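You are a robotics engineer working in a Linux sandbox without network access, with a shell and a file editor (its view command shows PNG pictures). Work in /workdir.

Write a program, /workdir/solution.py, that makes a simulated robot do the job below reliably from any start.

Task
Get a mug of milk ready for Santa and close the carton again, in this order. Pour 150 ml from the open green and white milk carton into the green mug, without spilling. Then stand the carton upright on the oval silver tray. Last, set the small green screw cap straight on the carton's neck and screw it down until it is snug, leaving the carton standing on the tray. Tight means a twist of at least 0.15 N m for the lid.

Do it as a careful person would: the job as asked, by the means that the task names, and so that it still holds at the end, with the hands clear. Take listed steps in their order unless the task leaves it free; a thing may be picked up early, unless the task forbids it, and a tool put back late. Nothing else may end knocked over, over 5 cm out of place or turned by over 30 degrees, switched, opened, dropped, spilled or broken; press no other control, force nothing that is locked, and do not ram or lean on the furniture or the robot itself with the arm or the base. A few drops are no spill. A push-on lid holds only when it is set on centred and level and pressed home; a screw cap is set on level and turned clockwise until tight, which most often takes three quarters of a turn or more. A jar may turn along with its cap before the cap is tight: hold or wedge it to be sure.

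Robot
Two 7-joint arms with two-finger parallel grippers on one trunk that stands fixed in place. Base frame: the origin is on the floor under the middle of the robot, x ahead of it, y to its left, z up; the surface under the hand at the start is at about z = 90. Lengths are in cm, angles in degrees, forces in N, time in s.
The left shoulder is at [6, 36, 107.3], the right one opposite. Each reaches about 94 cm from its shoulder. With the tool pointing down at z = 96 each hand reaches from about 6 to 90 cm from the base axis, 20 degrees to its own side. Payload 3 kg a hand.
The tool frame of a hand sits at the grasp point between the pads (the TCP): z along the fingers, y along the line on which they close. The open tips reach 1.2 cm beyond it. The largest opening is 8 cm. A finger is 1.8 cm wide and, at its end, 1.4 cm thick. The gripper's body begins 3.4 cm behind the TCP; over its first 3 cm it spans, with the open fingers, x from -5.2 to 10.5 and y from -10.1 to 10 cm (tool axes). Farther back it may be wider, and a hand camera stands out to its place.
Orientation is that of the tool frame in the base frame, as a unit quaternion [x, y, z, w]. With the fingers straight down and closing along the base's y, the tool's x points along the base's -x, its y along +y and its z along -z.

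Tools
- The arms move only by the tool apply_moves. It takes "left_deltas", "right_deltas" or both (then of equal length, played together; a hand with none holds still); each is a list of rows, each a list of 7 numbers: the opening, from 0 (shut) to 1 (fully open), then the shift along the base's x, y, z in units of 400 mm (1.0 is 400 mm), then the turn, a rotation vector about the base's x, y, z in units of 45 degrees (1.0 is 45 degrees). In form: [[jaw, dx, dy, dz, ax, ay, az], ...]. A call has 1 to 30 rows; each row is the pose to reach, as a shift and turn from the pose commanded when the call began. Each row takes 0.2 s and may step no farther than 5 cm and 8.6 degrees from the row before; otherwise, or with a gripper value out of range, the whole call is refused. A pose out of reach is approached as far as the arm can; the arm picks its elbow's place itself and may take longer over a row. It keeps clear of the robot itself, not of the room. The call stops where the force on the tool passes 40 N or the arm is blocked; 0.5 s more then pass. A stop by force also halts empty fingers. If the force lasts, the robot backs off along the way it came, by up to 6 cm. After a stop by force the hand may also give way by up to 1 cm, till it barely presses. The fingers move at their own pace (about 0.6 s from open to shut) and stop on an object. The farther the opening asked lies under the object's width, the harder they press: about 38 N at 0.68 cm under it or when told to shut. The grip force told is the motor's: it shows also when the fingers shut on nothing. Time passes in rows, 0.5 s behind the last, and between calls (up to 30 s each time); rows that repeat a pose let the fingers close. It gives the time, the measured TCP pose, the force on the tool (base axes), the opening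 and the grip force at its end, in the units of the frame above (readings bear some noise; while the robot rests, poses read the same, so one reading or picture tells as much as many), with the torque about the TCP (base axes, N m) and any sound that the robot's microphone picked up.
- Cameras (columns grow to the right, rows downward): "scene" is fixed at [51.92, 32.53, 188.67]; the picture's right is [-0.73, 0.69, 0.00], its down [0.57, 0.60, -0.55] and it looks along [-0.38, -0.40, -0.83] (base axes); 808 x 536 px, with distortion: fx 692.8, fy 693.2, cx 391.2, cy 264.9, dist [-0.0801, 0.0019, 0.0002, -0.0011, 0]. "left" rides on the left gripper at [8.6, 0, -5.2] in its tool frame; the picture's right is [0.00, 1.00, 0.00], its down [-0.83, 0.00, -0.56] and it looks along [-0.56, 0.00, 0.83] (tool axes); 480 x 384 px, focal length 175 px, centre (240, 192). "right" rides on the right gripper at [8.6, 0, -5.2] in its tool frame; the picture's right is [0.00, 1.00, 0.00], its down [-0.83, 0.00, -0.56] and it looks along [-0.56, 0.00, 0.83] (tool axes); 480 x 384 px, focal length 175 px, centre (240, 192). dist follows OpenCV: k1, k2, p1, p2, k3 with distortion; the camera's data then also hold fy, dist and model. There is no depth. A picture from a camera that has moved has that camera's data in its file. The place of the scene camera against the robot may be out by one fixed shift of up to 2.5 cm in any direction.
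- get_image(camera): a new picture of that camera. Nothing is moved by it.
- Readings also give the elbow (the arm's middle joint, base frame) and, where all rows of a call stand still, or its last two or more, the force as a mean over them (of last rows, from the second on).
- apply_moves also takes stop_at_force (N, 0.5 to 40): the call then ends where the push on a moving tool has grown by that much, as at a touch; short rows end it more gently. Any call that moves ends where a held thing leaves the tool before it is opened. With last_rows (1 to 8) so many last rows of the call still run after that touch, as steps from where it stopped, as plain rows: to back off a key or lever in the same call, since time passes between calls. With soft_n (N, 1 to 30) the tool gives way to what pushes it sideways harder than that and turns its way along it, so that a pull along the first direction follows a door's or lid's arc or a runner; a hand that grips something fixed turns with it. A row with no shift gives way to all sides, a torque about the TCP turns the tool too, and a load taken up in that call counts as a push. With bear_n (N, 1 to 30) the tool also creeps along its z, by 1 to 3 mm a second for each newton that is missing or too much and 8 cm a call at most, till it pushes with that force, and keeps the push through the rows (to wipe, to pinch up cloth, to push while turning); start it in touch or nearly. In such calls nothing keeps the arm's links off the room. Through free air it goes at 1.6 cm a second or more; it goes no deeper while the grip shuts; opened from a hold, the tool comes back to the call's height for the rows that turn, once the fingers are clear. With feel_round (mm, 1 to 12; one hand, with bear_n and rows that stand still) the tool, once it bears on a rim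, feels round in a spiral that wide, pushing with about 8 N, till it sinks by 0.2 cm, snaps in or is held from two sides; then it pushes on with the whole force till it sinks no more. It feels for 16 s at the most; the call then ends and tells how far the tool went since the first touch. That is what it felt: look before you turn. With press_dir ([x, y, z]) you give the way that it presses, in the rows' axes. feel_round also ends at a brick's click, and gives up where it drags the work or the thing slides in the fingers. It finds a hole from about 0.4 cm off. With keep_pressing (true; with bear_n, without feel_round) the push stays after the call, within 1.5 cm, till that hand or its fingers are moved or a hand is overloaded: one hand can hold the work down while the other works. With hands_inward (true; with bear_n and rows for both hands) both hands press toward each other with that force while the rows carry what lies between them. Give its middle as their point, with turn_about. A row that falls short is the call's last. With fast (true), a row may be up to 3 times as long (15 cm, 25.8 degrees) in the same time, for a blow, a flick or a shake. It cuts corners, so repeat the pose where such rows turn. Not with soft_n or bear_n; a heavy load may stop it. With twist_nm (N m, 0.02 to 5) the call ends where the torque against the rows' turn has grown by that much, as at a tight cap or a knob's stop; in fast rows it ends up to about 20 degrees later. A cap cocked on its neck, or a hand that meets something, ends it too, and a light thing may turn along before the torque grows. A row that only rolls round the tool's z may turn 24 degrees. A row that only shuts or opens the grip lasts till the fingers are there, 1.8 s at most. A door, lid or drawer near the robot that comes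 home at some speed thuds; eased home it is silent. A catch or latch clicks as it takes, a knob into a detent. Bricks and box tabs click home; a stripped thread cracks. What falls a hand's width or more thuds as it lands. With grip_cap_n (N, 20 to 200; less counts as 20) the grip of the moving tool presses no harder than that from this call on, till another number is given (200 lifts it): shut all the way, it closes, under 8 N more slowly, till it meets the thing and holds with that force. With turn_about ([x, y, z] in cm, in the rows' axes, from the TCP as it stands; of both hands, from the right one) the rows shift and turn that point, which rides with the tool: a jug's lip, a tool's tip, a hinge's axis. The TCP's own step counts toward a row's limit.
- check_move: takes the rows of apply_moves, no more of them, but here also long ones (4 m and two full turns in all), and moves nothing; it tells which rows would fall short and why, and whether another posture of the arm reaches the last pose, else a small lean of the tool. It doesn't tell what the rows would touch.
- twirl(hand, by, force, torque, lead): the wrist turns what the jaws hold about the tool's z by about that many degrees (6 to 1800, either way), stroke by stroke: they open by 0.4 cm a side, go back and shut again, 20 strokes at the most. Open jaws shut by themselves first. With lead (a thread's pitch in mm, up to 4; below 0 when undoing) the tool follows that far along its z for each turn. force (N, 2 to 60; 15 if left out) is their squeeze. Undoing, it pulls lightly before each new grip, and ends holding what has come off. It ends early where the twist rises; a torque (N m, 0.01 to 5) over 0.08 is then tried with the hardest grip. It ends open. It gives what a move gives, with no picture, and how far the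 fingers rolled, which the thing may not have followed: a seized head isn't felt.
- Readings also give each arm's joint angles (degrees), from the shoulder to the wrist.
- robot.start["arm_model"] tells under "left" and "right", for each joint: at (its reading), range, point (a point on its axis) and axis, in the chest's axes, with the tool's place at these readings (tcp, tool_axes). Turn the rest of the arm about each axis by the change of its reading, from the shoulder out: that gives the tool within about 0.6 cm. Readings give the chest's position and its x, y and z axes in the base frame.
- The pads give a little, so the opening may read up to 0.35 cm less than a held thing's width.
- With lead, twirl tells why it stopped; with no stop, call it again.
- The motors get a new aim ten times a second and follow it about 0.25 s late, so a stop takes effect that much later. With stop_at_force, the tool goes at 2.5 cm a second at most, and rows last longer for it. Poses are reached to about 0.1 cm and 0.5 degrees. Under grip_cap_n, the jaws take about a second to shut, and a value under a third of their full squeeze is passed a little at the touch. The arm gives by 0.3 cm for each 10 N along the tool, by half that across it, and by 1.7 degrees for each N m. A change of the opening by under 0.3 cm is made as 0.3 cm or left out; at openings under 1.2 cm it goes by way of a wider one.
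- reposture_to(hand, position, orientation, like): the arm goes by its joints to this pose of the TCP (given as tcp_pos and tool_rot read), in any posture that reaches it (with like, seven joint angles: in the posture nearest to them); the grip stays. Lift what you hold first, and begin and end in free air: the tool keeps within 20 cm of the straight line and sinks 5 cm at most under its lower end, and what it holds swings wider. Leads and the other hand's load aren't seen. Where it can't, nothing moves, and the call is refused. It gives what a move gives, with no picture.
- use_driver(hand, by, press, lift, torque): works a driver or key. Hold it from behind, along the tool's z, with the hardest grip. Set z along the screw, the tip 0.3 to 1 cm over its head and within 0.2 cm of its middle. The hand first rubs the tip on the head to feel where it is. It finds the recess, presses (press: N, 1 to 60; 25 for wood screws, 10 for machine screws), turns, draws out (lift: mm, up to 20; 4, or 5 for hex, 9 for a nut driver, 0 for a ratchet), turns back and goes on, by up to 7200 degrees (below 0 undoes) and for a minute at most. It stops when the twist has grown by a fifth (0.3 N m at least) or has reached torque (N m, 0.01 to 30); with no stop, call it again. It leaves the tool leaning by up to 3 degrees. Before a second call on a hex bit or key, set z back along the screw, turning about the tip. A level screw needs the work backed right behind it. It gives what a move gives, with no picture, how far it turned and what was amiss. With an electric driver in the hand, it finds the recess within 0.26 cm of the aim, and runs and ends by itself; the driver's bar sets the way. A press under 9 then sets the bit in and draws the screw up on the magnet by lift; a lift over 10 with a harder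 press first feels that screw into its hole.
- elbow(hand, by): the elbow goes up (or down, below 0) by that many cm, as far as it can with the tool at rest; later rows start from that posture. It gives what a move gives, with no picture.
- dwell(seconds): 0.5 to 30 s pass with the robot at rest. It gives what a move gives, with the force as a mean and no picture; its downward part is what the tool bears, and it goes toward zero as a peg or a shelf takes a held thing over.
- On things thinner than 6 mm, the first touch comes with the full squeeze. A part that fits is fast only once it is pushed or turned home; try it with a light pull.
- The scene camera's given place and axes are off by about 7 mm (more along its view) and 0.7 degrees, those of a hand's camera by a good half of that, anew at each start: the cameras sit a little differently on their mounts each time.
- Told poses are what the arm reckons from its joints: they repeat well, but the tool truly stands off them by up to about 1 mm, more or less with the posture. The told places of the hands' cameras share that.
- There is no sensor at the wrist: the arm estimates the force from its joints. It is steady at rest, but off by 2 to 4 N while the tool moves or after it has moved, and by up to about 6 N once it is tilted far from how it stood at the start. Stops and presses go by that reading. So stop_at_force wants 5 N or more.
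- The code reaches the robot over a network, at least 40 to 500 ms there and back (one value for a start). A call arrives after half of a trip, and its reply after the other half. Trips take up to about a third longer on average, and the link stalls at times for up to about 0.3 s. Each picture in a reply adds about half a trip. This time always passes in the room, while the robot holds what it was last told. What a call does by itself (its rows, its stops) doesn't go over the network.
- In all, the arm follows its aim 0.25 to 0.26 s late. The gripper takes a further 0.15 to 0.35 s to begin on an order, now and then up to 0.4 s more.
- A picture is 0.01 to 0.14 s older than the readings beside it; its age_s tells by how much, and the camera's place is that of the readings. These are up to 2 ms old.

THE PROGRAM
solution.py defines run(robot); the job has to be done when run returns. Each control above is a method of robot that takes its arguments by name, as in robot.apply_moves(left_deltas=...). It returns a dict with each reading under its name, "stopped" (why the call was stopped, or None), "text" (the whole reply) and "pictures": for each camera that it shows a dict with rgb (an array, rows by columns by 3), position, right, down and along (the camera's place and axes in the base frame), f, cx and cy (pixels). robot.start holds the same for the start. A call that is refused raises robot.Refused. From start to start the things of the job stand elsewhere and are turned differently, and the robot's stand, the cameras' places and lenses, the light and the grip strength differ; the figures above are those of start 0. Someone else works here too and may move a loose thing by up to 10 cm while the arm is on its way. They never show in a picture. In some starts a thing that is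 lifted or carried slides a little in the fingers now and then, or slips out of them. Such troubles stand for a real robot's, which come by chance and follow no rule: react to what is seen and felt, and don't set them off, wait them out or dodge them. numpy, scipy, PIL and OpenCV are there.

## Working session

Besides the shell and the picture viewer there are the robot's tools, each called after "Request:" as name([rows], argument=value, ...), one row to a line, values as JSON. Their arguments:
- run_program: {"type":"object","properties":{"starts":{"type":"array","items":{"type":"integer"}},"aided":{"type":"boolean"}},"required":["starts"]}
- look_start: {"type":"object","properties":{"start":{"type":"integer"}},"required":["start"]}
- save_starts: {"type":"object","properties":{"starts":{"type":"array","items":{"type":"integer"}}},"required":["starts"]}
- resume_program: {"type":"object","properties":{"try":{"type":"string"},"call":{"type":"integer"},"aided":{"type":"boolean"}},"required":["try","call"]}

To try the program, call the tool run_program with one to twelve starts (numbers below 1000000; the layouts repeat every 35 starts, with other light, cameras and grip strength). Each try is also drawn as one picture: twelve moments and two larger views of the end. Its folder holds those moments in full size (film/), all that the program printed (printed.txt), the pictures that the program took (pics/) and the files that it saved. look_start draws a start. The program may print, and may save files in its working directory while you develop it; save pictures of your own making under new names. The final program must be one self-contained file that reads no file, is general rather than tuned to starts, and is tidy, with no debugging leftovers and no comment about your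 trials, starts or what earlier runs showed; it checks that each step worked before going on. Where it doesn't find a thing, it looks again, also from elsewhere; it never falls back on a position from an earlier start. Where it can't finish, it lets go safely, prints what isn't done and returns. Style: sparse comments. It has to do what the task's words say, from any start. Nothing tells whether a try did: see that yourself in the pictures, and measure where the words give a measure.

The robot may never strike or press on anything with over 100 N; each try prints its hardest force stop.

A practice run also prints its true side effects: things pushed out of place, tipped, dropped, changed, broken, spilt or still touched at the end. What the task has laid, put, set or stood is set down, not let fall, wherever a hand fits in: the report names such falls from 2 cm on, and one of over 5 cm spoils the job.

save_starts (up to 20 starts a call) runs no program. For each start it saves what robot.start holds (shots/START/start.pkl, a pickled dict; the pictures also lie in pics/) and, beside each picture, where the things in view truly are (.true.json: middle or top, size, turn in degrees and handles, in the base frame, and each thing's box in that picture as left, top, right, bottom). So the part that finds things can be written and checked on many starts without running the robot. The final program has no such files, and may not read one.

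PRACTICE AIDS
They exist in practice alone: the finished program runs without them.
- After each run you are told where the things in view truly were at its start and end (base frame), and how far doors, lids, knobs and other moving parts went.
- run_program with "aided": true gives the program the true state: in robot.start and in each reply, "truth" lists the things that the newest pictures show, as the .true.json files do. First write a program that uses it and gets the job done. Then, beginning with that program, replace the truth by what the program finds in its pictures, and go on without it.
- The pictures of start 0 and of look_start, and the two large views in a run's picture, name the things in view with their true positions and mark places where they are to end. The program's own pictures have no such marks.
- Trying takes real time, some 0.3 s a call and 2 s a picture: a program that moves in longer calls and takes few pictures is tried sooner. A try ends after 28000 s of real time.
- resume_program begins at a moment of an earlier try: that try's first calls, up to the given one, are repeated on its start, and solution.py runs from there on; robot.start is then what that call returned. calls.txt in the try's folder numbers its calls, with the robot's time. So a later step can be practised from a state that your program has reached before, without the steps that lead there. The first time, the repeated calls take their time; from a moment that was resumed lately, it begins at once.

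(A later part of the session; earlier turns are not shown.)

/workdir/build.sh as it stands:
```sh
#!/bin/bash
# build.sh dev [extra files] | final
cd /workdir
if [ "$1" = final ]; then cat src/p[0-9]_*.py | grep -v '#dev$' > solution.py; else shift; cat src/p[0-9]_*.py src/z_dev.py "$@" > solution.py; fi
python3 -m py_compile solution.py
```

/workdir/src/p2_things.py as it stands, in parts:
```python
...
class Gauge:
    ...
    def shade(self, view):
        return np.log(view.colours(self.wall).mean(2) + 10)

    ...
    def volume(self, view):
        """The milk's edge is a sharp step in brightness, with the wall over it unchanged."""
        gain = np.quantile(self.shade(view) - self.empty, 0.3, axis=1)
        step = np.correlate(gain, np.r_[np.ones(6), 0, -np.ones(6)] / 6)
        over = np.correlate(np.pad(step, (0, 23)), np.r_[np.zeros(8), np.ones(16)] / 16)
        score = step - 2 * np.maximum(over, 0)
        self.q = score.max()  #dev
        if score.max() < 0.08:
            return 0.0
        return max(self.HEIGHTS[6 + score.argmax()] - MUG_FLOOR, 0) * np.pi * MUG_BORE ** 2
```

```bash
cd /workdir && python3 - <<'E'
p='src/p2_things.py'
s=open(p).read()
s=s.replace("""        gain = np.quantile(self.shade(view) - self.empty, 0.3, axis=1)
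        step = np.correlate(gain, np.r_[np.ones(6), 0, -np.ones(6)] / 6)
""","""        gain, edge = self.shade(view) - self.empty, np.r_[np.ones(6), 0, -np.ones(6)] / 6
        step = np.median([np.correlate(column, edge) for column in gain.T], axis=0)
""")
open(p,'w').write(s)
E
./build.sh final && cat solution.py | sed -n 1,420p
```

```text
"""Pour 150 ml of milk into the mug, stand the carton on the tray and screw its cap on.

The left hand holds the carton. The right hand watches the level in the mug and fits the cap.
Lengths are in cm and angles in degrees.
"""
from collections import namedtuple
from functools import cached_property

import cv2
import numpy as np
from scipy.spatial.transform import Rotation

UP = np.array([0.0, 0.0, 1.0])
FLAT = np.array([1.0, 1.0, 0.0])


class Trouble(Exception):
    pass


class Lost(Trouble):
    """A thing is not where it was expected."""


class Dropped(Trouble):
    """A held thing has left the fingers."""


# ---------------------------------------------------------------- geometry

def sin(a):
    return np.sin(np.radians(a))


def cos(a):
    return np.cos(np.radians(a))


def norm(v):
    return float(np.linalg.norm(v))


def unit(v):
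    v = np.asarray(v, float)
    return v / np.maximum(np.linalg.norm(v, axis=-1, keepdims=True), 1e-9)


def wrap(a, period=360):
    return (a + period / 2) % period - period / 2


def heading(a):
    a = np.asarray(a, float)
    return np.stack([cos(a), sin(a), 0 * a], -1)


def bearing(v):
    return float(np.degrees(np.arctan2(v[1], v[0])))


def rotation(v):
    return Rotation.from_rotvec(np.asarray(v, float), degrees=True).as_matrix()


def turn_of(R):
    return Rotation.from_matrix(R).as_rotvec(degrees=True)


def frame(z, x):
    z = unit(z)
    x = unit(x - z * np.dot(x, z))
    return np.column_stack([x, np.cross(z, x), z])


def pointing_down(a):
    return frame(-UP, heading(a))


def pointing_level(a):
    return frame(heading(a), UP)


def segment(a, b, n=10):
    return np.linspace(np.asarray(a, float), np.asarray(b, float), n)


def arc(radius, z, start=0, end=360, n=48):
    return radius * heading(start + (np.arange(n) + 0.5) * (end - start) / n) + z * UP


def grid(reach, step):
    ticks = [np.arange(-round(r / step), round(r / step) + 1) * step for r in reach]
    return np.stack(np.meshgrid(*ticks), -1).reshape(-1, len(ticks))


# ---------------------------------------------------------------- pictures

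GREEN = np.array([-0.8, 0.9, -0.1])
LIGHT = np.array([0.4, 0.7, 0.6])
DARK = np.array([-1.0, -0.2, 0.0])
ANY = np.zeros(3)

CAMERA_PLACE = np.array([8.6, 0.0, -5.2])
CAMERA_DIP = 34.25
CAMERA_AXES = rotation([0, -CAMERA_DIP, 0]) @ rotation([0, 0, 90])

# Straight edges of one fully open finger and of the hand's body, in the tool frame.
FINGER_EDGES = np.array([
    [[0.86, 5.20, 0.975], [0.86, 4.15, 0.945]],
    [[0.87, 5.386, 0.60], [0.87, 5.393, -0.50]],
    [[0.87, 4.864, 0.60], [0.87, 4.878, -0.48]],
    [[0.60, 4.704, -0.63], [-0.60, 4.710, -0.624]],
    [[-0.865, 4.70, -0.555], [-0.865, 4.14, -0.548]],
    [[0.92, 5.748, -0.986], [1.011, 6.399, -2.104]],
    [[-0.895, 4.905, -0.95], [-1.007, 5.497, -1.926]],
    [[0.895, 4.956, -0.964], [1.006, 5.589, -2.089]],
    [[1.409, 4.30, -3.404], [1.409, 1.20, -3.404]]])


def sample(image, uv):
    count = uv.size // 2
    rows = np.resize(uv.astype(np.float32), (count // 1000 + 1, 1000, 2))
    out = cv2.remap(image, rows, None, cv2.INTER_LINEAR, borderMode=cv2.BORDER_REPLICATE)
    return out.reshape((-1,) + image.shape[2:])[:count].reshape(uv.shape[:-1] + image.shape[2:])


class View:
    """A hand camera's picture, placed by the pose of the tool and the camera's mount on it."""

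    def __init__(self, picture, place, axes, mount, opening=None):
        self.image = cv2.GaussianBlur(picture["rgb"].astype(np.float32), (0, 0), 0.7)
        self.origin = place + axes @ (CAMERA_PLACE + mount[:3])
        self.axes = axes @ rotation(mount[3:]) @ CAMERA_AXES
        self.focal = picture["f"]
        self.centre = np.array([picture["cx"], picture["cy"]]) - 0.5
        self.clear = np.zeros(self.image.shape[:2], np.uint8)
        self.clear[2:-2, 2:-2] = 1
        if opening is not None:
            self.hide_hand(place, axes, opening / 2)

    def hide_hand(self, place, axes, half):
        def hide(points):
            uv = self.project(place + np.array(points) @ axes.T)
            cv2.fillConvexPoly(self.clear, cv2.convexHull(np.round(uv).astype(np.int32)), 0)

        for side in (-1, 1):
            for outline in ([(-0.1, 1.15), (1.55, 1.15), (1.7, -0.8), (-0.1, -0.8)],
                            [(0.6, -0.6), (1.75, -0.6), (2.7, -2.3), (2.7, -3.6), (1.0, -3.6)]):
                hide([(x, side * (half + y), z) for y, z in outline for x in (-1.05, 1.05)])
        hide([(x, y, -3.3) for x in (1.45, -3.0) for y in (-12, 12)])

    def project(self, points):
        q = (points - self.origin) @ self.axes
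        return self.centre + self.focal * q[..., :2] / np.maximum(q[..., 2:], 0.1)

    def shows(self, points):
        return self.shows_pixel(self.project(points))

    def shows_pixel(self, uv):
        u, v = np.moveaxis(np.round(uv).astype(int), -1, 0)
        rows, columns = self.clear.shape
        return self.clear[np.clip(v, 0, rows - 1), np.clip(u, 0, columns - 1)] > 0

    def colours(self, points):
        return sample(self.image, self.project(points))

    @cached_property
    def green(self):
        r, g, b = np.moveaxis(self.image, -1, 0)
        return np.clip((np.minimum(g - r + 0.35 * (g - b), g - b) / (g + 12) - 0.02) / 0.13, 0, 1)

    @cached_property
    def pale(self):
        """High on white and silver things, low on red wood and on green."""
        return np.log(self.image.min(2) + 12)

    @cached_property
    def red(self):
        return np.log(self.image[..., 0] + 12)

    def scale_at(self, point):
        return self.focal / norm(point - self.origin)

    def mean(self, feature, points, shifts):
        """For each shift of the points, the feature's mean over those that show; NaN if few do."""
        uv = self.project(points + shifts[:, None])
        shown = self.shows_pixel(uv)
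        total = (sample(feature, uv) * shown).sum(1)
        return np.where(shown.mean(1) > 0.4, total / np.maximum(shown.sum(1), 1), np.nan)


def best(score, shifts, count=1, apart=3.0):
    """The best scores that lie apart from each other, with their shifts."""
    score, found = np.nan_to_num(score, nan=-9.0), []
    for _ in range(count):
        k = score.argmax()
        found.append((score[k], shifts[k]))
        score[np.linalg.norm(shifts - shifts[k], axis=1) < apart] = -9.0
    return found


def flanks(eye, radius, low, high, n, tint=ANY):
    """The two outlines of a cylinder about z, as seen from the eye."""
    half = np.degrees(np.arccos(min(radius / max(norm(eye[:2]), 1e-6), 1)))
    line = segment(low * UP, high * UP, n)
    return [(line + radius * heading(bearing(eye) + a), line.mean(0), tint) for a in (-half, half)]


def placed(curves, place, axes):
    return [(place + points @ axes.T, place + axes @ inside, tint) for points, inside, tint in curves]


def outline(view, curves):
    """Pixels, tangents, outward normals and tints of curves given as (points, a point inside, tint inside)."""
    uv, along, out, tint = [], [], [], []
    for points, inside, colour in curves:
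        p = view.project(points)
        t = unit(np.gradient(p, axis=0))
        n = t[:, ::-1] * [1, -1]
        n *= np.where(((p - view.project(inside)) * n).sum(1) < 0, -1, 1)[:, None]
        uv.append(p), along.append(t), out.append(n), tint.append(np.tile(colour, (len(p), 1)))
    return [np.concatenate(a) for a in (uv, along, out, tint)]


def contrast(view, feature, curves, shifts, widths):
    """For each shift of the tinted curves, how much the feature drops across them, over widths in pixels."""
    curves = [curve for curve in curves if curve[2].any()]
    _, _, out, tint = outline(view, curves)
    uv = view.project(np.concatenate([curve[0] for curve in curves]) + shifts[:, None])
    drop = sum(sample(feature, uv - w * out) - sample(feature, uv + w * out) for w in widths) / len(widths)
    shown = view.shows_pixel(uv)
    return (np.tanh(2 * drop) * np.sign(tint[:, 1]) * shown).sum(1) / np.maximum(shown.sum(1), 0.7 * len(out))


def sharpness(view, curves, shifts):
    """For each shift of the curves, how much the colour changes across them."""
    out = outline(view, curves)[2]
    uv = view.project(np.concatenate([curve[0] for curve in curves]) + shifts[:, None])
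    change = np.linalg.norm(sample(view.image, uv - 1.5 * out) - sample(view.image, uv + 1.5 * out), axis=-1)
    return np.tanh(change / 40).mean(1)


def trace_edges(view, curves, reach):
    """Seek each curve's edge along its normals."""
    uv, along, out, tint = outline(view, curves)
    steps = np.arange(-reach - 1, reach + 1.01, 0.5)
    line = uv[:, None] + out[:, None] * steps[:, None]
    profile = sum(sample(view.image, line + k * along[:, None]) for k in (-1, 0, 1)) / 3
    drop, steps = profile[:, :-2] - profile[:, 2:], steps[1:-1]
    edge = np.where(tint.any(1)[:, None], (drop * tint[:, None]).sum(2), np.linalg.norm(drop, axis=2))
    crest = (edge[:, 1:-1] >= edge[:, :-2]) & (edge[:, 1:-1] >= edge[:, 2:])
    merit = crest * np.sqrt(np.maximum(edge[:, 1:-1], 0)) * np.exp(-0.5 * (steps[1:-1] / reach) ** 2)
    k, i = np.arange(len(uv)), merit.argmax(1) + 1
    a, b, c = edge[k, i - 1], edge[k, i], edge[k, i + 1]
    shift = steps[i] + np.clip(0.25 * (a - c) / np.minimum(a - 2 * b + c, -1e-6), -0.25, 0.25)
    shown = view.shows_pixel(uv + 2 * out) & view.shows_pixel(uv - 2 * out)
    strength = np.clip((b - 2.5) / 5, 0, 1) * crest[k, i - 1] * shown
    return uv + out * shift[:, None], out, strength, shown


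def fit_edges(views, model, guess, spread, reaches=(5, 3, 2, 1.5)):
    """Fit the curves of model(x) to the edges in the views.

    Returns x, the share of the shown points that lie on an edge, and the share that shows.
    """
    guess, spread = np.array(guess, float), np.array(spread, float)
    x = guess.copy()
    for reach in reaches:
        traced = [trace_edges(view, model(x), reach) for view in views]
        found, out, strength, shown = (np.concatenate(a) for a in zip(*traced))

        def miss(y):
            points = np.concatenate([curve[0] for curve in model(y)])
            return ((np.concatenate([view.project(points) for view in views]) - found) * out).sum(1)

        r = miss(x)
        slope = np.column_stack([(miss(x + d) - r) * 1e3 for d in np.diag(spread * 1e-3)])
        step = np.zeros(len(x))
        for width in (reach, reach / 2, reach / 3, reach / 3):
            w = strength / (1 + ((r + slope @ step) / width) ** 2) ** 2
            step = -np.linalg.solve(slope.T @ (slope * w[:, None]) + np.eye(len(x)),
                                    slope.T @ (w * r) + (x - guess) / spread)
        x = x + step * spread
    good = (np.abs(miss(x)) < 1.0) & (strength > 0.3)
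    return x, good.sum() / max(shown.sum(), 1), shown.mean()


def find_mount(pictures):
    """How a camera truly sits on its hand, from the edges of the open fingers in its pictures."""
    lines = [segment(a * side, b * side, 7) for side in ([1, 1, 1], [1, -1, 1]) for a, b in FINGER_EDGES]
    views = [View(p, np.zeros(3), np.eye(3), np.zeros(6)) for p in pictures]

    def model(x):
        R = rotation(x[3:])
        return [((line - CAMERA_PLACE - x[:3]) @ R + CAMERA_PLACE, UP, ANY) for line in lines]

    across, along = np.arange(-1.2, 1.21, 0.08), np.arange(-1.8, 1.81, 0.15)
    shifts = np.stack(np.meshgrid(across, across, along), -1).reshape(-1, 3) @ CAMERA_AXES.T
    score = np.zeros(len(shifts))
    slopes = [[cv2.Sobel(v.image, -1, *d) / 8 for d in ((1, 0), (0, 1))] for v in views]
    for line in lines:
        t = unit(np.diff(views[0].project(line[[0, -1]]), axis=0))[0]
        edge = np.mean([np.minimum(np.linalg.norm(gx * t[1] - gy * t[0], axis=2), 15)
                        - 0.5 * np.minimum(np.linalg.norm(gx * t[0] + gy * t[1], axis=2), 15)
                        for gx, gy in slopes], 0).astype(np.float32)
        score += sample(edge, views[0].project(line[::2, None] - shifts)).sum(0)
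    guess = np.r_[shifts[score.argmax()], 0, 0, 0]
    return fit_edges(views, model, guess, [1.0] * 3 + [0.6] * 3, (4, 3, 2, 1.5))[0]


Fit = namedtuple("Fit", "place axes contrast support")


def fit_thing(view, feature, edges_for, place, attitudes, axes, reach, spread):
    """Fit the edges of a thing near a place, in one of the attitudes. Reach and spread go by the axes."""
    scale = view.scale_at(place)
    step = max(0.1, 1.4 / scale)
    shifts = grid(reach, step) @ axes.T
    tried, fits = [], []
    for R in attitudes:
        edges = placed(edges_for((view.origin - place) @ R), place, R)
        tried.append((*best(contrast(view, feature, edges, shifts, (0.8 * step * scale, 2 * step * scale)),
                            shifts)[0], R))
    for _, shift, R in sorted(tried, key=lambda t: -t[0])[:3]:
        edges = edges_for((view.origin - place - shift) @ R)

        def pose(x):
            return place + shift + axes @ x[:3], axes @ rotation(x[3:]) @ axes.T @ R

        x, support, _ = fit_edges([view], lambda x: placed(edges, *pose(x)), np.zeros(6), spread,
                                  (max(3, 0.2 * scale), max(2.5, 0.12 * scale), 2, 1.5))
        sharp = contrast(view, feature, placed(edges, *pose(x)), np.zeros((1, 3)), (2, 3))[0]
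        fits.append(Fit(*pose(x), sharp, support))
    return max(fits, key=lambda fit: fit.contrast + fit.support)


# ---------------------------------------------------------------- the carton

TABLE = 90.0

# The carton's frame lies in the middle of the neck's mouth: z up, x through a side with a flap.
CARTON_HEIGHT = 23.23
CARTON_WIDTH = 6.7
ROOF = -1.15
FLANGE, FLANGE_RADIUS = -1.01, 1.65
NECK_RADIUS, LIP = 1.05, 0.9


def neck_edges(eye):
    near = bearing(eye)
    edges = [(arc(FLANGE_RADIUS, FLANGE, near - 100, near + 100, 20), FLANGE * UP, -GREEN)]
    if eye[2] < 1.5 * norm(eye[:2]):
        edges += flanks(eye, NECK_RADIUS, -0.55, -0.08, 5)
        rim = near + (180 if eye[2] > 0 else 0)
        edges.append((arc(NECK_RADIUS, 0, rim - 65, rim + 65, 10), -0.5 * UP, ANY))
    return edges


def carton_edges(eye):
    """The edges of the carton's upper end that the eye sees."""
    edges = neck_edges(eye)
    for quarter in range(4):
        R, flap = rotation([0, 0, 90 * quarter]), quarter % 2 == 0
        half = 3.47 if flap else 3.3
        if (eye @ R)[0] < half + 0.1 * norm(eye):
            lines = [segment([half, 1.6 * s, ROOF], [half, 3.1 * s, ROOF], 5) for s in (-1, 1)]
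            inside = np.array([0, 0, ROOF - 0.3 * (eye[2] < 0.5 * norm(eye))])
        elif flap:
            lines = [segment([3.56, 2.85 * s, -1.4], [3.56, 0.28 * s, -4.0], 10) for s in (-1, 1)]
            inside = np.array([half, 0, ROOF])
        else:
            lines = [segment([half, -2.8, -1.76], [half, 2.8, -1.76], 16)]
            inside = np.array([half, 0, ROOF])
        edges += placed([(line, inside, GREEN) for line in lines], np.zeros(3), R)
    return edges


def fit_carton(view, *search):
    fit = fit_thing(view, view.green, carton_edges, *search)
    return fit if fit.contrast > 0.2 and fit.support > 0.35 and fit.contrast + fit.support > 0.75 else None


def standing_carton(view, top, side, reach=1.5, turns=(0, 90)):
    """The pose of the upright carton near a guess of its top and of a side's heading, or None."""
    return fit_carton(view, top, [rotation((side + a) * UP) for a in turns], np.eye(3), (reach, reach, 0),
                      (0.5, 0.5, 0.07, 0.05, 0.05, 4))


def find_carton(view, floor=TABLE):
    middle = view.origin * FLAT + (floor + CARTON_HEIGHT) * UP
    shifts = grid((25, 35, 0), 0.5)
    rings = [view.mean(view.green, middle + arc(radius, ROOF, n=12), shifts) for radius in (1.0, 2.7, 5.6)]
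    for _, shift in best(rings[1] - (rings[0] + rings[2]) / 2, shifts, 3):
        found = standing_carton(view, middle + shift, 0, 0.8, range(0, 180, 6))
        if found:
            return found
    return None


def held_carton(view, top, carton, tool):
    """The pose of the carton in the fingers, which may have slid from the pose given; or None."""
    attitudes = [rotation(swing * tool[:, 1]) @ carton for swing in (-3, 0, 3)]
    for slide in (0, 4, 6):
        fit = fit_carton(view, top - slide * tool[:, 0], attitudes, tool, (3.6, 0, 0.8), (0.4, 0.1, 0.3, 0.3, 1.5, 0.3))
        if fit:
            return fit
    return None


# ---------------------------------------------------------------- the mug, the tray and the cap

MUG_RIM, MUG_RADIUS = TABLE + 9.5, 3.85
TRAY_FLOOR, TRAY_RIM, TRAY_HALVES = TABLE + 1.93, TABLE + 3.2, np.array([16.25, 10.6, 1.0])
CAP_RADIUS, CAP_HEIGHT = 1.35, 1.15


def green_spokes(view, mug, radii):
    spokes = mug + heading(np.arange(0, 360, 3))[:, None] * radii[:, None] - 2 * UP
    return (sample(view.green, view.project(spokes)) * view.shows(spokes)).mean(1)
```

```bash
cd /workdir && cat src/p3_hand.py; sed -n 1,400p src/p4_job.py
```

```text
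# ---------------------------------------------------------------- the hands

def looking_down(eye):
    axes = pointing_down(180) @ rotation([0, CAMERA_DIP, 0])
    return np.asarray(eye, float) - axes @ CAMERA_PLACE, axes


def row_count(shift, turn, step, swing):
    return max(1, int(np.ceil(max(norm(shift) / step, norm(turn) / swing))))


def eased(count):
    """Shares of the way for a move that begins and ends gently, no step being over 1 / count."""
    if count < 2:
        return np.ones(1)
    speed = np.minimum(np.minimum(np.arange(1, count + 3), np.arange(count + 2, 0, -1)), 3)
    return np.cumsum(speed) / speed.sum()


class Hand:
    def __init__(self, robot, readings, name):
        self.robot, self.readings, self.name = robot, readings, name
        self.jaw = 1.0
        self.open_pictures = [robot.start["pictures"][name]]
        self.mount = find_mount(self.open_pictures)

    @property
    def place(self):
        return np.array(self.readings[self.name + "_tcp_pos"], float)

    @property
    def axes(self):
        return Rotation.from_quat(self.readings[self.name + "_tool_rot"]).as_matrix()

    @property
    def opening(self):
        return self.readings[self.name + "_gripper_width"]

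    def note(self, reply):
        self.readings.update(reply)
        return reply["stopped"]

    def look(self):
        picture = self.robot.get_image(camera=self.name)["pictures"][self.name]
        if self.opening > 7.97 and len(self.open_pictures) < 3:
            self.open_pictures.append(picture)
            self.mount = find_mount(self.open_pictures)
        return View(picture, self.place, self.axes, self.mount, self.opening)

    def rows(self, poses):
        place, axes = self.place, self.axes
        return {self.name + "_deltas": [
            [self.jaw, *((p - place) / 40).tolist(), *(turn_of(R @ axes.T) / 45).tolist()] for p, R in poses]}

    def reaches(self, poses):
        return "every row is in reach" in self.robot.check_move(**self.rows(poses))["text"]

    def play(self, poses, **options):
        """Go through the poses, one to a row. Returns why the hand was stopped, if it was."""
        for first in range(0, len(poses), 30):
            stopped = self.note(self.robot.apply_moves(**self.rows(poses[first:first + 30]), **options))
            if stopped and "left the tool" in stopped:
                raise Dropped(f"what the {self.name} hand held slipped out")
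            if stopped:
                return stopped
        return None

    def line_to(self, place, axes, step, swing, ease):
        start, turned = self.place, self.axes
        shift = np.zeros(3) if place is None else place - start
        turn = np.zeros(3) if axes is None else turn_of(axes @ turned.T)
        count = row_count(shift, turn, step, swing)
        shares = eased(count) if ease else np.arange(1, count + 1) / count
        return [(start + s * shift, rotation(s * turn) @ turned) for s in shares]

    def move(self, place=None, axes=None, step=3.5, swing=6.5):
        self.follow(self.line_to(place, axes, step, swing, True))

    def follow(self, poses):
        stopped = self.play(poses)
        place, axes = poses[-1]
        if stopped or norm(self.place - place) > 1.0 or norm(turn_of(self.axes @ axes.T)) > 4:
            raise Trouble(f"the {self.name} hand did not get where it should: {stopped or 'out of reach'}")

    def rise_to(self, z, **pace):
        if self.place[2] < z - 0.3:
            self.move(self.place * FLAT + z * UP, **pace)

    def touch_down(self, depth, step, force):
        """Go down until something is touched, and tell whether it was."""
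        return bool(self.play(self.line_to(self.place - depth * UP, None, step, 5, False), stop_at_force=force))

    def grip(self, opening, **options):
        self.jaw = float(opening) / 8
        self.play([(self.place, self.axes)] * 4, **options)


# ---------------------------------------------------------------- the job

WANTED, LEEWAY = 150.0, 8.0
TWIST = 0.3
LEFT_SHOULDER = np.array([6.0, 36.0, 0.0])
CARRY_HEIGHT = TABLE + 13
POUR_DEPTH, HOLD_DEPTH, GRIP_INSET = 7.8, 8.4, 0.6
FIRST_TILT, LAST_TILT, LIP_SHORT = 45.0, 118.0, 1.5
WATCH_TURNS, WRIST_ROOMS = (150, 180, 135, 195, 120), (25, 21)
TRAY_OFFSET, HOLD_SIDE = 2.0, -100.0
CAP_HEADING, PICK_HEADING, CAP_LEAN, CAP_CLEARANCE = 170.0, 210.0, 14.0, 7.0
SEATED, SCREWED_DOWN = -0.3, -0.6
HANDOVER = np.array([6.0, 24.0, 10.0])

TABLE_LOOKOUTS = [(31, 2, 145), (31, 14, 143), (31, -8, 143), (38, 4, 140)]
TRAY_LOOKOUTS = [(31, -23, 146), (33, -35, 146), (24, -28, 146), (38, -33, 142)]
CAP_LOOKOUTS = [(31, -20, 138), (31, -8, 138), (38, -36, 140), (24, -40, 140)]
MUG_LOOKOUTS = [(-6, -14, 136), (-10, -6, 142), (0, -20, 140)]
LEFT_REST = np.array([42.0, 3.0, 120.0]), pointing_level(-110)
RIGHT_REST = np.array([38.0, -28.0, 135.0]), pointing_down(240)
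RIGHT_ASIDE, RIGHT_FAR_ASIDE = looking_down((33, -35, 146)), looking_down((38, -44, 146))

# Spheres that fill a hand, in the tool frame: x, y, z, radius.
HAND_BULK = np.array([(x, y, -5.0, 1.7) for x in (-3.5, 0) for y in (-8.4, -4, 0, 4, 8.4)]
                     + [(0, y, z, 1.1) for y, z in ((-2.9, 0), (2.9, 0), (-3.6, -2), (3.6, -2))]
                     + [(8.4, 0, -5.4, 2.3), (4.5, 0, -6.5, 2.3)] + [(0, 0, z, 5.0) for z in (-12, -18, -24)])


def side_near(carton, wanted):
    return wanted + wrap(bearing(carton.axes[:, 0]) - wanted, 90)


def pour_pose(mug, side, tilt, mouth):
    """The left hand's pose for a tilt of the carton, given its mouth in the tool frame."""
    ahead, onward = heading(side), heading(side - 90)
    axes = frame(ahead, UP * cos(tilt) + onward * sin(tilt))
    lowest = np.interp(tilt, (FIRST_TILT, 65), (CARRY_HEIGHT, MUG_RIM - 2))
    height = max(lowest + CARTON_HEIGHT * cos(tilt) + 2.55 * sin(tilt), MUG_RIM + 4.5)
    lip = mug * FLAT - (LIP_SHORT + 0.15 * max(0, 60 - tilt)) * onward - 0.6 * ahead + height * UP
    return lip - LIP * (onward * cos(tilt) - UP * sin(tilt)) - axes @ mouth, axes


def watch_poses(mug, towards):
    """A pose on the way to the watch over the mug, and the watch itself."""
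    gaze, across = heading(towards), heading(towards - 90)
    axes = frame(gaze * sin(25) - UP * cos(25) + 0.25 * across, across)
    place = mug - 8.5 * gaze + 11 * UP - axes @ CAMERA_PLACE
    return (place - 8 * gaze + 15 * UP, axes), (place, axes)


def wrist_room(place, axes):
    """How far the right wrist is to the left of its shoulder. With little room, the elbow swings low and wide."""
    return (place - 21 * axes[:, 2] + LEFT_SHOULDER)[1]


def cap_grasp(turn):
    """The right hand's offset from the foot of the lying cap, and its axes."""
    return 1.48 * UP + 0.1 * heading(turn), pointing_down(turn) @ rotation([0, CAP_LEAN, 0])


def trend(times, values):
    """The last value and the slope of a line through the samples that one stray sample does not upset."""
    t, v = np.array(times), np.array(values)
    a, b = np.triu_indices(len(t), 1)
    slope = np.median((v[b] - v[a]) / (t[b] - t[a]))
    return np.median(v + slope * (t[-1] - t)), slope


class Job:
    def __init__(self, robot):
        self.robot, self.readings = robot, dict(robot.start)
        self.left, self.right = (Hand(robot, self.readings, name) for name in ("left", "right"))
        self.carton = self.mug = self.handle = self.tray = self.cap = self.cap_home = None
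        self.held = self.held_cap = self.cap_turn = self.cap_upturned = None
        self.side = self.watch = None
        self.tilt = self.poured = 0.0
        self.gauge = Gauge()
        self.floor = TABLE

    # ---- finding things

    def find_tray(self):
        """Look from two places: a bright thing at another height can pass for the tray in one picture only."""
        views = []
        for eye in TRAY_LOOKOUTS:
            self.right.move(*looking_down(eye))
            views.append(self.right.look())
            tray = fit_tray(views[-2:], views[-1].origin, 22) if len(views) > 1 else None
            log('find tray', tray, getattr(fit_tray, 'q', None))  #dev
            if tray:
                self.tray = tray
                return
        raise Trouble("the tray was not found")

    def survey(self):
        self.left.rise_to(135)
        for eye in TABLE_LOOKOUTS:
            self.left.move(*looking_down(eye))
            view = self.left.look()
            self.carton, mug = find_carton(view), fit_mug(view, view.origin, 30)
            if mug is not None:
                self.left.move(*looking_down(mug * FLAT + 131 * UP))
                view = self.left.look()
                if self.see_mug(view, mug):
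                    self.handle = find_handle(view, self.mug)
            if self.carton and self.mug is not None:
                return
        raise Trouble("the mug was not found" if self.carton else "the carton was not found")

    def see_mug(self, view, guess):
        mug = fit_mug(view, guess, 13)
        self.mug = self.mug if mug is None else mug
        return mug is not None

    def see_carton(self, view):
        fit = standing_carton(view, self.carton.place, bearing(self.carton.axes[:, 0]))
        self.carton = fit or self.carton
        return fit is not None

    def expect_carton(self):
        if not self.see_carton(self.left.look()):
            raise Lost("the carton is not where it was")

    def holds_carton(self):
        return self.left.opening > CARTON_WIDTH - 1

    def see_held_carton(self):
        """Update where the carton sits in the left hand."""
        place, axes = self.left.place, self.left.axes
        if not self.holds_carton():
            raise Dropped("the carton slipped out of the hand")
        mouth, attitude = self.held
        fit = held_carton(self.left.look(), place + axes @ mouth, axes @ attitude, axes)
        if fit:
            self.held = (fit.place - place) @ axes, axes.T @ fit.axes
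        if not fit or norm(self.held[0] - mouth) > .3: log('SLID' if fit else 'HELD UNSEEN', self.held[0], self.held[1][:, 2], self.tilt)  #dev

    # ---- handling the carton

    def grip_carton(self):
        self.left.grip(0)
        if abs(self.left.opening - CARTON_WIDTH) > 0.6:
            self.left.grip(8)
            raise Lost("the fingers missed the carton")
        place, axes = self.left.place, self.left.axes
        self.held = (self.carton.place - place) @ axes, axes.T @ self.carton.axes

    def carton_foot(self, place, axes):
        mouth, attitude = self.held
        return place + axes @ (mouth - CARTON_HEIGHT * attitude[:, 2])

    def carton_gap(self):
        return self.carton_foot(self.left.place, self.left.axes)[2] - self.floor

    def raise_carton(self):
        self.left.rise_to(self.left.place[2] + CARRY_HEIGHT - self.floor - self.carton_gap(), step=2)
        self.see_held_carton()

    def has_slid(self, by):
        return self.held[0][0] < POUR_DEPTH - by

    def carry_carton(self, spot, side):
        axes = pointing_level(side)
        self.left.move(spot * FLAT + CARRY_HEIGHT * UP - self.carton_foot(0, axes), axes, step=2.5, swing=4)
        self.see_held_carton()

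    def lower_carton(self):
        """Lower the upright carton until it stands. Returns how far over the expected floor that is."""
        if self.carton_gap() > 3.0 and self.left.touch_down(self.carton_gap() - 2.5, 0.5, 15):
            return self.carton_gap()
        for _ in range(3):
            if self.left.touch_down(max(self.carton_gap(), 0) + 0.8, 0.25, 8):
                return self.carton_gap()
        raise Trouble("the carton found nothing to stand on")

    def release_carton(self):
        top = self.carton_foot(self.left.place, self.left.axes) * FLAT + (self.floor + CARTON_HEIGHT) * UP
        self.carton = Fit(top, rotation(bearing((self.left.axes @ self.held[1])[:, 0]) * UP), 0, 0)
        self.held = None
        self.left.grip(8)

    def draw_back(self):
        """Draw the open left hand away from the carton."""
        way = self.left.axes[:, 2]
        self.left.move(self.left.place - max(7.5 - (self.carton.place - self.left.place) @ way, 0) * way, step=1.5)

    def leave_carton(self):
        self.release_carton()
        self.draw_back()
        self.left.move(*LEFT_REST)

    def close_in(self, side, depth, inset, stages):
        """Bring the level hand round the carton, by stages of (back, up) from its top, and grip it."""
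        for back, up in stages:
            side = side_near(self.carton, side)
            self.left.move(self.carton.place - back * heading(side) + up * UP, pointing_level(side))
            self.expect_carton()
        side, top = side_near(self.carton, side), self.carton.place
        self.left.move(top - 6.5 * heading(side) - depth * UP, pointing_level(side))
        view = self.left.look()
        if neck_from_side(view, top) is None and not standing_carton(view, top, side, 0.3):
            raise Lost("the carton is not where it was")
        self.left.move(top - inset * heading(side) - depth * UP, step=1.5)
        self.grip_carton()

    def can_take_from(self, side):
        top, way = self.carton.place, heading(side)
        stages = [top - back * way + up * UP for back, up in ((12, 12), (12, 4), (9, -8), (0, -8))]
        return (side < bearing(top - LEFT_SHOULDER) - 22
                and self.left.reaches([(place, pointing_level(side)) for place in stages]))

    def turn_carton(self, wanted):
        """Turn the carton on its spot so that a side faces the arm."""
        side = wanted
        for up in (14, 4):
            side = side_near(self.carton, side)
            self.left.move(self.carton.place + up * UP, pointing_down(side - 90))
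            self.expect_carton()
        self.left.move(self.carton.place - 2.9 * UP, pointing_down(side_near(self.carton, side) - 90), step=1.5)
        self.grip_carton()
        self.left.move(self.left.place + 0.6 * UP)
        self.left.move(axes=pointing_down(wanted - 90), swing=4)
        self.lower_carton()
        self.release_carton()
        self.left.move(self.left.place + 14 * UP)
        self.expect_carton()

    def take_carton(self):
        side = side_near(self.carton, -95)
        if not self.can_take_from(side):
            side = np.clip(bearing(self.carton.place - LEFT_SHOULDER) - 55, -130, -100)
            self.turn_carton(side)
        self.left.move(self.carton.place - 10 * heading(side) + 14 * UP, pointing_level(side))
        self.close_in(side, POUR_DEPTH, GRIP_INSET, [(10, 7), (7, -2)])
        self.lift_carton()

    def lift_carton(self):
        """Lift the gripped carton. Where it slides in the fingers, set it down and grip it anew."""
        for _ in range(6):
            self.left.move(self.left.place + 3 * UP, step=1)
            self.see_held_carton()
            if not self.has_slid(0.8):
                self.raise_carton()
                if not self.has_slid(1.5):
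                    return
            self.lower_carton()
            self.release_carton()
            self.left.move(self.left.place * FLAT + (self.carton.place[2] - POUR_DEPTH) * UP, step=1)
            self.grip_carton()
        raise Trouble("the carton keeps sliding in the fingers")

    def fetch_carton(self):
        self.make_way()
        self.right.move(*RIGHT_ASIDE)
        self.right.look()  # refines the camera's mount
        for _ in range(5):
            self.survey()
            try:
                self.take_carton()
                return
            except (Lost, Dropped):
                self.held = None
                self.left.grip(8)
                self.draw_back()
        raise Trouble("the carton could not be picked up")

    # ---- pouring

    def ways_to_pour(self):
        """Sides for the left hand that are clear of the mug's handle, the easiest first, each with its watches."""
        easiest = np.clip(-90 - self.mug[1], -115, -88)
        sides = [easiest + shift for shift in sorted(range(-48, 37, 3), key=abs)]
        sides = [side for side in sides if self.handle is None or abs(wrap(self.handle - side - 132)) > 27]
        for room in WRIST_ROOMS:
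            for side in sides:
                watches = [watch_poses(self.mug, side + turn) for turn in WATCH_TURNS]
                yield side, [watch for watch in watches if wrist_room(*watch[1]) > room]

    def bring_to_mug(self):
        """Hold the carton tilted beside the mug. Returns a watch that the right hand then reaches."""
        tried = []
        for side, watches in self.ways_to_pour():
            poses = [pour_pose(self.mug, side, tilt, self.held[0]) for tilt in (0, 40, 70, 90, 105)]
            if not watches or any(abs(side - other) < 8 for other in tried) or not self.left.reaches(poses):
                continue
            self.left.move(*poses[0], step=2.5, swing=4)
            self.see_held_carton()
            self.side = side
            self.tilt_to(FIRST_TILT)
            for watch in watches if self.left.reaches(poses[2:]) else ():
                if self.right.reaches([RIGHT_REST, *watch]):
                    log('side', side, (bearing(watch[1][0] - watch[0][0]) - side) % 360, self.mug, self.handle, wrist_room(*watch[1]))  #dev
                    return watch
            log('right cannot', side)  #dev
            tried.append(side)
            self.tilt_to(0)
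        raise Trouble("the mug is out of reach")

    def tilt_to(self, tilt, swing=3.0):
        count = row_count(0, tilt - self.tilt, 1, swing)
        tilts = self.tilt + (tilt - self.tilt) * (eased(count) if count > 3 else np.arange(1, count + 1) / count)
        poses = [pour_pose(self.mug, self.side, t, self.held[0]) for t in tilts]
        self.tilt = tilt
        self.left.follow(self.left.line_to(*poses[0], 3.5, 7, False) + poses[1:])

    def take_up_watch(self, watch):
        self.right.move(*RIGHT_REST)
        mug, self.watch = self.mug, watch
        for pose in watch:
            self.right.move(*pose)
            view = self.right.look()
            if not self.see_mug(view, mug) or norm(self.mug - mug) > 1.2:
                self.mug = mug
                raise Lost("the mug is not where it was")
        self.gauge.aim(view, self.mug)

    def leave_mug(self):
        if self.tilt > FIRST_TILT:
            self.tilt_to(FIRST_TILT)
        if self.watch:
            near, self.watch = self.watch[0], None
            self.right.move(*near)
            self.right.move(*RIGHT_REST)
        if self.tilt > 0:
            self.tilt_to(0)

    def find_mug_again(self):
        for eye in MUG_LOOKOUTS:
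            pose = looking_down(self.mug * FLAT + eye)
            if self.right.reaches([pose]):
                self.right.move(*pose)
                if self.see_mug(self.right.look(), self.mug):
                    self.right.move(*RIGHT_REST)
                    return
        raise Trouble("the mug was not found again")

    def look_into_mug(self):
        view = self.right.look()
        if not self.gauge.in_place(view):
            raise Lost("the mug is not where it was")
        return view

    def let_out(self, volume):
        """Tilt on by as much as lets that many more ml over the lip."""
        if self.tilt >= LAST_TILT:
            raise Trouble("the carton is empty")
        self.tilt_to(np.clip(tilt_keeping(kept_at(self.tilt) - volume), self.tilt - 4, self.tilt + 5), swing=1.5)

    def await_milk(self):
        """Tilt in steps until milk falls into the mug."""
        view = self.look_into_mug()
        before = self.gauge.volume(view)
        while True:
            last, tilt = view, self.tilt
            if before == 0:
                self.gauge.take_as_empty(view)
            self.let_out(20 if before else 35)
            view = self.look_into_mug()
            splashed, volume = self.gauge.splashed(last, view), self.gauge.volume(view)
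            log('wait', self.tilt, self.gauge.q2, volume, self.gauge.q, self.gauge.q3)  #dev
            if splashed or volume > before + 4:
                return
            if self.tilt > 70 and self.tilt // 5 != tilt // 5:
                self.see_held_carton()

    def run_milk(self):
        """Keep the milk running, ever more slowly, until it is about to reach the mark."""
        times, volumes, view, dry_tilt = [], [], None, self.tilt
        while kept_at(dry_tilt) - kept_at(self.tilt) < WANTED + 90:
            times.append(self.readings["time"])
            last, view = view, self.look_into_mug()
            volumes.append(self.gauge.volume(view))
            if last and not any(volumes) and not self.gauge.splashed(last, view):
                dry_tilt = self.tilt
            period, volume, rate = 1.0, volumes[-1], 2.0
            if len(times) > 2:
                period = times[-1] - times[-2]
                recent = max(4, int(4.5 / period) + 1)
                volume, rate = trend(times[-recent:], volumes[-recent:])
            log('flow', self.tilt, volumes[-1], volume, rate, self.gauge.q, self.gauge.q3)  #dev
            wanted_rate = np.clip((WANTED - volume) / 6, 2.5, 6)
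            if volume + wanted_rate * period >= WANTED:
                return
            self.let_out((2 * wanted_rate - max(rate, 0)) * period)
        raise Trouble("the level in the mug does not rise as it should")

    def stop_milk(self):
        self.tilt_to(max(min(tilt_keeping(kept_at(self.tilt) + 110), self.tilt - 3), FIRST_TILT), swing=4)

    def fill_mug(self):
        for _ in range(4):
            try:
                self.await_milk()
                self.run_milk()
            finally:
                self.stop_milk()
            self.left.note(self.robot.dwell(seconds=3))
            self.poured = self.gauge.volume(self.look_into_mug())
```

```bash
cd /workdir && sed -n 400,780p src/p4_job.py
```

```text
            self.poured = self.gauge.volume(self.look_into_mug())
            log('rest', self.tilt, self.poured, self.gauge.q)  #dev
            if self.poured > WANTED - LEEWAY:
                return
        raise Trouble(f"the mug holds only about {self.poured:.0f} ml")

    def pour(self):
        for _ in range(5):
            watch = self.bring_to_mug()
            if self.has_slid(3):
                self.leave_mug()
                self.put_carton_back()
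                self.fetch_carton()
                continue
            try:
                self.take_up_watch(watch)
                self.fill_mug()
            except Lost:
                self.leave_mug()
                self.find_mug_again()
                continue
            self.leave_mug()
            excess = ", which is too much" if self.poured > WANTED + 2 * LEEWAY else ""
            print(f"The mug holds about {self.poured:.0f} ml{excess}.")
            return
        raise Trouble("the mug or the carton does not stay in its place")

    # ---- the tray

    def tray_spot(self):
        """A little off the tray's middle, on the robot's side, where the hands have room."""
        middle, length = self.tray
        return (middle + TRAY_OFFSET * heading(90 + wrap(length - 90, 180))) * FLAT

    def tray_share(self, points):
        """How far out on the tray the points are: 0 in its middle, 1 on its rim."""
        middle, length = self.tray
        return np.linalg.norm((points - middle) @ rotation(length * UP) * FLAT / TRAY_HALVES, axis=-1)

    def see_tray(self, view):
        """Update the tray's place, and tell whether it has stayed where it was."""
        tray, before = fit_tray([view], self.tray[0], 12), self.tray[0]
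        log('tray', tray and tray[0] - before, fit_tray.q)  #dev
        self.tray = tray or self.tray
        return tray is not None and norm(tray[0] - before) < 1.5

    def stand_on_tray(self):
        for _ in range(4):
            self.find_tray()
            self.carry_carton(self.tray_spot() - 18 * heading(HOLD_SIDE), HOLD_SIDE)
            if self.see_tray(self.right.look()):
                self.carry_carton(self.tray_spot(), HOLD_SIDE)
                self.floor = TRAY_FLOOR
                gap = self.lower_carton()
                log('stood', gap)  #dev
                if abs(gap) < 0.6:
                    self.leave_carton()
                    return
                self.floor = TABLE
                self.raise_carton()
            self.carry_carton(self.tray_spot() - 28 * heading(HOLD_SIDE), HOLD_SIDE)
        raise Trouble("the carton did not come to stand on the tray")

    # ---- the cap

    def find_cap(self):
        for eye in CAP_LOOKOUTS:
            if self.held and norm((eye - self.left.place) * FLAT) < 22:
                continue
            self.right.move(*looking_down(eye))
            view = self.right.look()
            self.see_tray(view)
            for floor in (TABLE, TRAY_FLOOR):
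                cap = lying_cap(view, view.origin * FLAT + floor * UP, 25)
                if cap is not None and (self.tray_share(cap) < 1) == (floor > TABLE):
                    self.cap = cap
                    return True
        return False

    def room_for(self, turn):
        """The least gap between the hand at the cap and the carton, the mug and the tray's rim."""
        offset, axes = cap_grasp(turn)
        points, radii = self.cap + offset + HAND_BULK[:, :3] @ axes.T, HAND_BULK[:, 3]
        rim = self.tray[0] + (arc(0.95, 0.3) * TRAY_HALVES) @ rotation(self.tray[1] * UP).T
        carton = self.left.place + self.left.axes @ self.held[0] if self.held else self.carton.place
        posts = [(carton, 4.5), (self.mug, 6.0)] + [(point, 0.6) for point in rim]
        return min(np.min(np.linalg.norm((points - top) * FLAT, axis=1) - radii - radius, initial=9.0,
                          where=points[:, 2] - radii < top[2]) for top, radius in posts)

    def hover_over_cap(self, up, reach):
        offset, axes = cap_grasp(self.cap_turn)
        self.right.move(self.cap + offset + up * UP, axes)
        view = self.right.look()
        cap = lying_cap(view, self.cap, reach)
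        if cap is None:
            raise Lost("the cap is not where it was")
        self.cap = cap
        return view

    def pick_cap(self, turn):
        """Pick the cap up with the hand at that heading, and tell whether the way down was free."""
        self.cap_turn = turn
        offset, axes = cap_grasp(turn)
        self.hover_over_cap(32, 3)
        if not self.right.reaches([(self.cap + offset + up * UP, axes) for up in (20, 10, 0)]):
            return False
        self.hover_over_cap(12, 2)
        self.right.grip(4.2)
        if self.right.touch_down(8.5, 0.5, 9):
            return False
        view = self.hover_over_cap(3.5, 1)
        self.cap_upturned = shows_hollow(view, self.cap)
        log('hollow', shows_hollow.q)  #dev
        self.right.move(self.cap + offset + 3.2 * UP)
        if self.right.touch_down(3.2, 0.5, 9) and self.right.place[2] > self.cap[2] + offset[2] + 0.2:
            return False
        self.right.grip(0, grip_cap_n=20)
        self.held_cap = (self.cap - self.right.place) @ self.right.axes
        self.cap_home = self.cap_home or (self.cap, axes)
        self.expect_cap()
        return True

    def lift_cap(self):
        """Lift the gripped cap. Where it slides in the fingers, set it down again."""
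        start, seat = self.right.place, cap_sag(self.right.look(), self.cap_foot())
        log('sag0', seat, cap_sag.q)  #dev
        for height in (self.cap[2] + 3, self.carton.place[2] + CAP_CLEARANCE):
            self.move_cap(self.cap * FLAT + height * UP)
            sag = cap_sag(self.right.look(), self.cap_foot())
            log('sag', sag, cap_sag.q, self.right.place[2] - _T['lid']['centre'][2] if 'lid' in _T else None, self.right.opening)  #dev
            if sag - seat > 0.2:
                self.right.move(start + 1.5 * UP)
                self.right.touch_down(1.5, 0.25, 6)
                raise Dropped("the cap has slid in the fingers")

    def cap_turns(self):
        """Headings for the hand at the cap, the best first. On the tray, the fingers keep off its slope."""
        turns = sorted(range(135, 361, 15), key=lambda turn: abs(turn - PICK_HEADING - 1))
        if self.cap[2] > TABLE + 1:
            turns.sort(key=lambda turn: max(0.65, *self.tray_share(self.cap + 3.5 * heading([turn - 90, turn + 90]))))
        return [turn for turn in turns if self.room_for(turn) > 1.0]

    def take_cap(self):
        log('cap', self.cap, [round(float(self.room_for(t)), 1) for t in range(165, 271, 15)])  #dev
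        for turn in self.cap_turns():
            if self.pick_cap(turn):
                self.lift_cap()
                return True
            log('blocked', turn)  #dev
            self.right.rise_to(self.cap[2] + 34)
        return False

    def cap_foot(self):
        return self.right.place + self.right.axes @ self.held_cap

    def expect_cap(self):
        if self.held_cap is not None and abs(self.right.opening - 2 * CAP_RADIUS) > 0.45:
            raise Dropped("the cap is not in the fingers")

    def move_cap(self, foot, axes=None, **pace):
        axes = self.right.axes if axes is None else axes
        self.right.move(foot - axes @ self.held_cap, axes, **pace)
        self.expect_cap()

    def hover_over_carton(self, up=CAP_CLEARANCE):
        offset, axes = cap_grasp(CAP_HEADING)
        place = self.carton.place + offset + up * UP
        self.right.rise_to(place[2])
        self.right.move(place, axes)
        self.expect_cap()

    def find_carton_again(self):
        self.hover_over_carton(18)
        view = self.right.look()
        for floor in (TRAY_FLOOR, TABLE):
            fit = find_carton(view, floor)
            if fit and (self.tray_share(fit.place) < 1) == (floor > TABLE):
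                self.carton, self.floor = fit, floor
                break
        self.hover_over_carton()

    def steady_carton(self):
        """Hold the carton where the left camera, as it sits on its mount, sees what is over the neck."""
        higher = 0.8 * max(-self.left.mount[0], 0)
        farther = np.clip(self.left.mount[2], higher, 1.0)
        for _ in range(4):
            if not self.see_carton(self.right.look()):
                self.find_carton_again()
            try:
                self.close_in(HOLD_SIDE, HOLD_DEPTH - higher, GRIP_INSET + farther, [(16, 0), (9, -2)])
                return
            except Lost:
                self.draw_back()
                self.left.move(*LEFT_REST)
        raise Trouble("the carton could not be held on the tray")

    def line_up_cap(self, top):
        """Centre the cap just over the neck, as both cameras see it. Tells whether it was seen."""
        for _ in range(6):
            side_view, high_view = self.left.look(), self.right.look()
            seen = cap_from_side(side_view, top, self.cap_foot())
            if seen is None:
                return False
            sideways, gap, roll = seen
            across = cap_from_above(high_view, top, self.cap_foot() * FLAT + (top[2] + gap) * UP)
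            ways = np.array([sight_axes(view, top)[:2, 1] for view in (side_view, high_view)])
            offset = np.r_[np.linalg.solve(ways, [sideways, across or 0]), gap]
            log('line', sideways, across, gap, roll, cap_from_side.q)  #dev
            self.held_cap = (top + offset - self.right.place) @ self.right.axes
            roll *= gap > 0.25 and abs(roll) > 2
            if norm(offset[:2]) < 0.06 and gap < 0.5 and not roll:
                break
            level = rotation(-roll * sight_axes(side_view, top)[:, 0])
            self.move_cap(top + 0.3 * UP, level @ self.right.axes, step=0.5)
        return True

    def seat_cap(self):
        for attempt in range(5):
            if attempt % 2 == 0:
                self.move_cap(self.carton.place + 2.5 * UP, step=2)
                top = neck_from_side(self.left.look(), self.carton.place)
                log('neck', neck_from_side.q)  #dev
                if top is not None:
                    self.carton = self.carton._replace(place=top)
            self.move_cap(self.carton.place + (0.85 - 0.1 * attempt) * UP, step=0.7)
            if self.line_up_cap(self.carton.place):
                self.right.touch_down(1.2, 0.1, 6)
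                log('height', (self.cap_foot()[2] - self.carton.place[2], 0))  #dev
                if self.cap_foot()[2] - self.carton.place[2] < SEATED:
                    return
        raise Trouble("the cap would not go onto the neck")

    def cap_is_down(self):
        seen = cap_on_neck(self.left.look(), self.carton.place)
        log('height', seen, cap_on_neck.q)  #dev
        return seen is not None and seen[0] < SCREWED_DOWN and abs(seen[1]) <= 4

    def tighten_cap(self):
        grasp = self.cap_foot() * FLAT + (self.carton.place[2] + 0.95) * UP
        self.held_cap = None
        self.right.grip(4.0)
        self.right.move(grasp, pointing_down(bearing(self.right.axes[:, 0])), step=0.5, swing=4)
        self.right.grip(4.0, grip_cap_n=200)
        for _ in range(4):
            stopped = self.right.note(self.robot.twirl(hand="right", by=300, force=15, torque=TWIST, lead=3))
            log('twirl', stopped, self.readings['fingers rolled'], self.right.place - self.carton.place)  #dev
            self.right.grip(4.5)
            self.right.move(self.right.place * FLAT + (grasp[2] + 3) * UP, step=1)
            if self.cap_is_down() and stopped and "torque asked for" in stopped:
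                self.right.rise_to(grasp[2] + 14)
                return
            self.right.move(grasp - 0.15 * UP, step=1)
        raise Trouble("the cap did not get tight")

    def hold_carton_aside(self):
        self.hover_over_carton()
        self.steady_carton()
        self.right.move(*RIGHT_ASIDE)
        self.lift_carton()
        self.left.move(*LEFT_REST, step=2.5, swing=4)
        self.see_held_carton()

    def lay_cap(self, hand, foot, axes):
        """Lower the cap, whose foot is given in the tool frame, to where it was first picked up."""
        place = self.cap_home[0] - axes @ foot
        hand.move(place * FLAT + hand.place[2] * UP, axes)
        hand.move(place + 2 * UP)
        hand.touch_down(2.5, 0.25, 6)

    def turn_cap_over(self):
        """Pass the upturned cap to the left hand, which takes it by its top and lays it down."""
        top, way = self.carton.place + HANDOVER, heading(75) * cos(15) - UP * sin(15)
        self.right.rise_to(top[2])
        self.move_cap(top, frame(way, -UP) @ rotation([0, CAP_LEAN, 0]))
        try:
            self.left.move(top + 10 * way, frame(-way, heading(165)))
            self.left.grip(4.2)
            self.left.move(top + 2 * way)
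            self.left.move(top + 0.15 * way, step=0.5)
            self.left.grip(0, grip_cap_n=20)
            self.left.look()  #dev
            log('handover', self.left.opening, self.right.opening, self.readings['left_contact_force'], self.readings['right_contact_force'])  #dev
            if abs(self.left.opening - 2 * CAP_RADIUS) > 0.45:
                raise Lost("the left hand missed the cap")
            self.held_cap = None
            self.right.grip(4.2)
            self.right.move(self.right.place - 6 * way, step=1.5)
            self.right.move(*RIGHT_FAR_ASIDE)
            self.lay_cap(self.left, (0.15 + CAP_HEIGHT) * UP, pointing_down(180))
        finally:
            self.left.grip(4.2, grip_cap_n=200)
            self.left.rise_to(top[2])
            self.left.move(*LEFT_REST)
            self.left.grip(8)

    def fetch_cap(self):
        """Pick the cap up, and tell whether it is in hand, top up. One that has fallen may take several calls."""
        found = self.find_cap()
        if not (found and self.take_cap()):
            if self.held:
                raise Trouble("the hand finds no room at the cap" if found else "the cap was not found")
            self.hold_carton_aside()
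            return False
        if self.held:
            self.stand_on_tray()
        if self.cap_upturned:
            self.turn_cap_over()
        return not self.cap_upturned

    def close_carton(self):
        for _ in range(10):
            try:
                if self.fetch_cap():
                    self.hover_over_carton()
                    self.steady_carton()
                    self.seat_cap()
                    break
            except (Lost, Dropped):
                self.held_cap = None
                self.right.grip(4.2)
                self.right.rise_to(self.carton.place[2] + 12)
                if self.held and (self.carton_gap() < 4 or not self.holds_carton()):
                    self.leave_carton()
        else:
            raise Trouble("the cap could not be brought to the neck")
        self.tighten_cap()
        if self.floor > TABLE and self.tray_share(self.carton.place) < 0.55:
            self.leave_carton()
        else:
            self.right.move(*RIGHT_REST)
            self.lift_carton()
            self.stand_on_tray()

    # ---- giving up

    def put_carton_back(self):
        if self.held:
            if self.carton_gap() > 4:
                taken = norm((self.carton.place - self.mug) * FLAT) < 12.5
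                self.carry_carton(self.mug + 13 * heading(30) if taken else self.carton.place, HOLD_SIDE)
            self.lower_carton()
            self.leave_carton()

    def put_cap_back(self):
        if self.held_cap is not None:
            self.lay_cap(self.right, self.held_cap, self.cap_home[1])
        self.right.grip(4.2)
        self.right.rise_to(128)

    def make_way(self):
        self.right.rise_to(137)

    def let_go(self):
        for step in (self.leave_mug, self.make_way, self.put_carton_back, self.put_cap_back):
            try:
                step()
            except (Trouble, self.robot.Refused) as trouble:
                print(f"While letting go: {trouble}.")


def run(robot):
    job = Job(robot)
    steps = [("pick up the carton", job.fetch_carton), ("pour the milk", job.pour),
             ("stand the carton on the tray", job.stand_on_tray), ("screw the cap on", job.close_carton)]
    for done, (_, step) in enumerate(steps):
        try:
            step()
        except (Trouble, robot.Refused) as trouble:
            print(f"Stopped: {trouble}. Not done: {', '.join(name for name, _ in steps[done:])}.")
            job.let_go()
            return
    print("Done.")
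```

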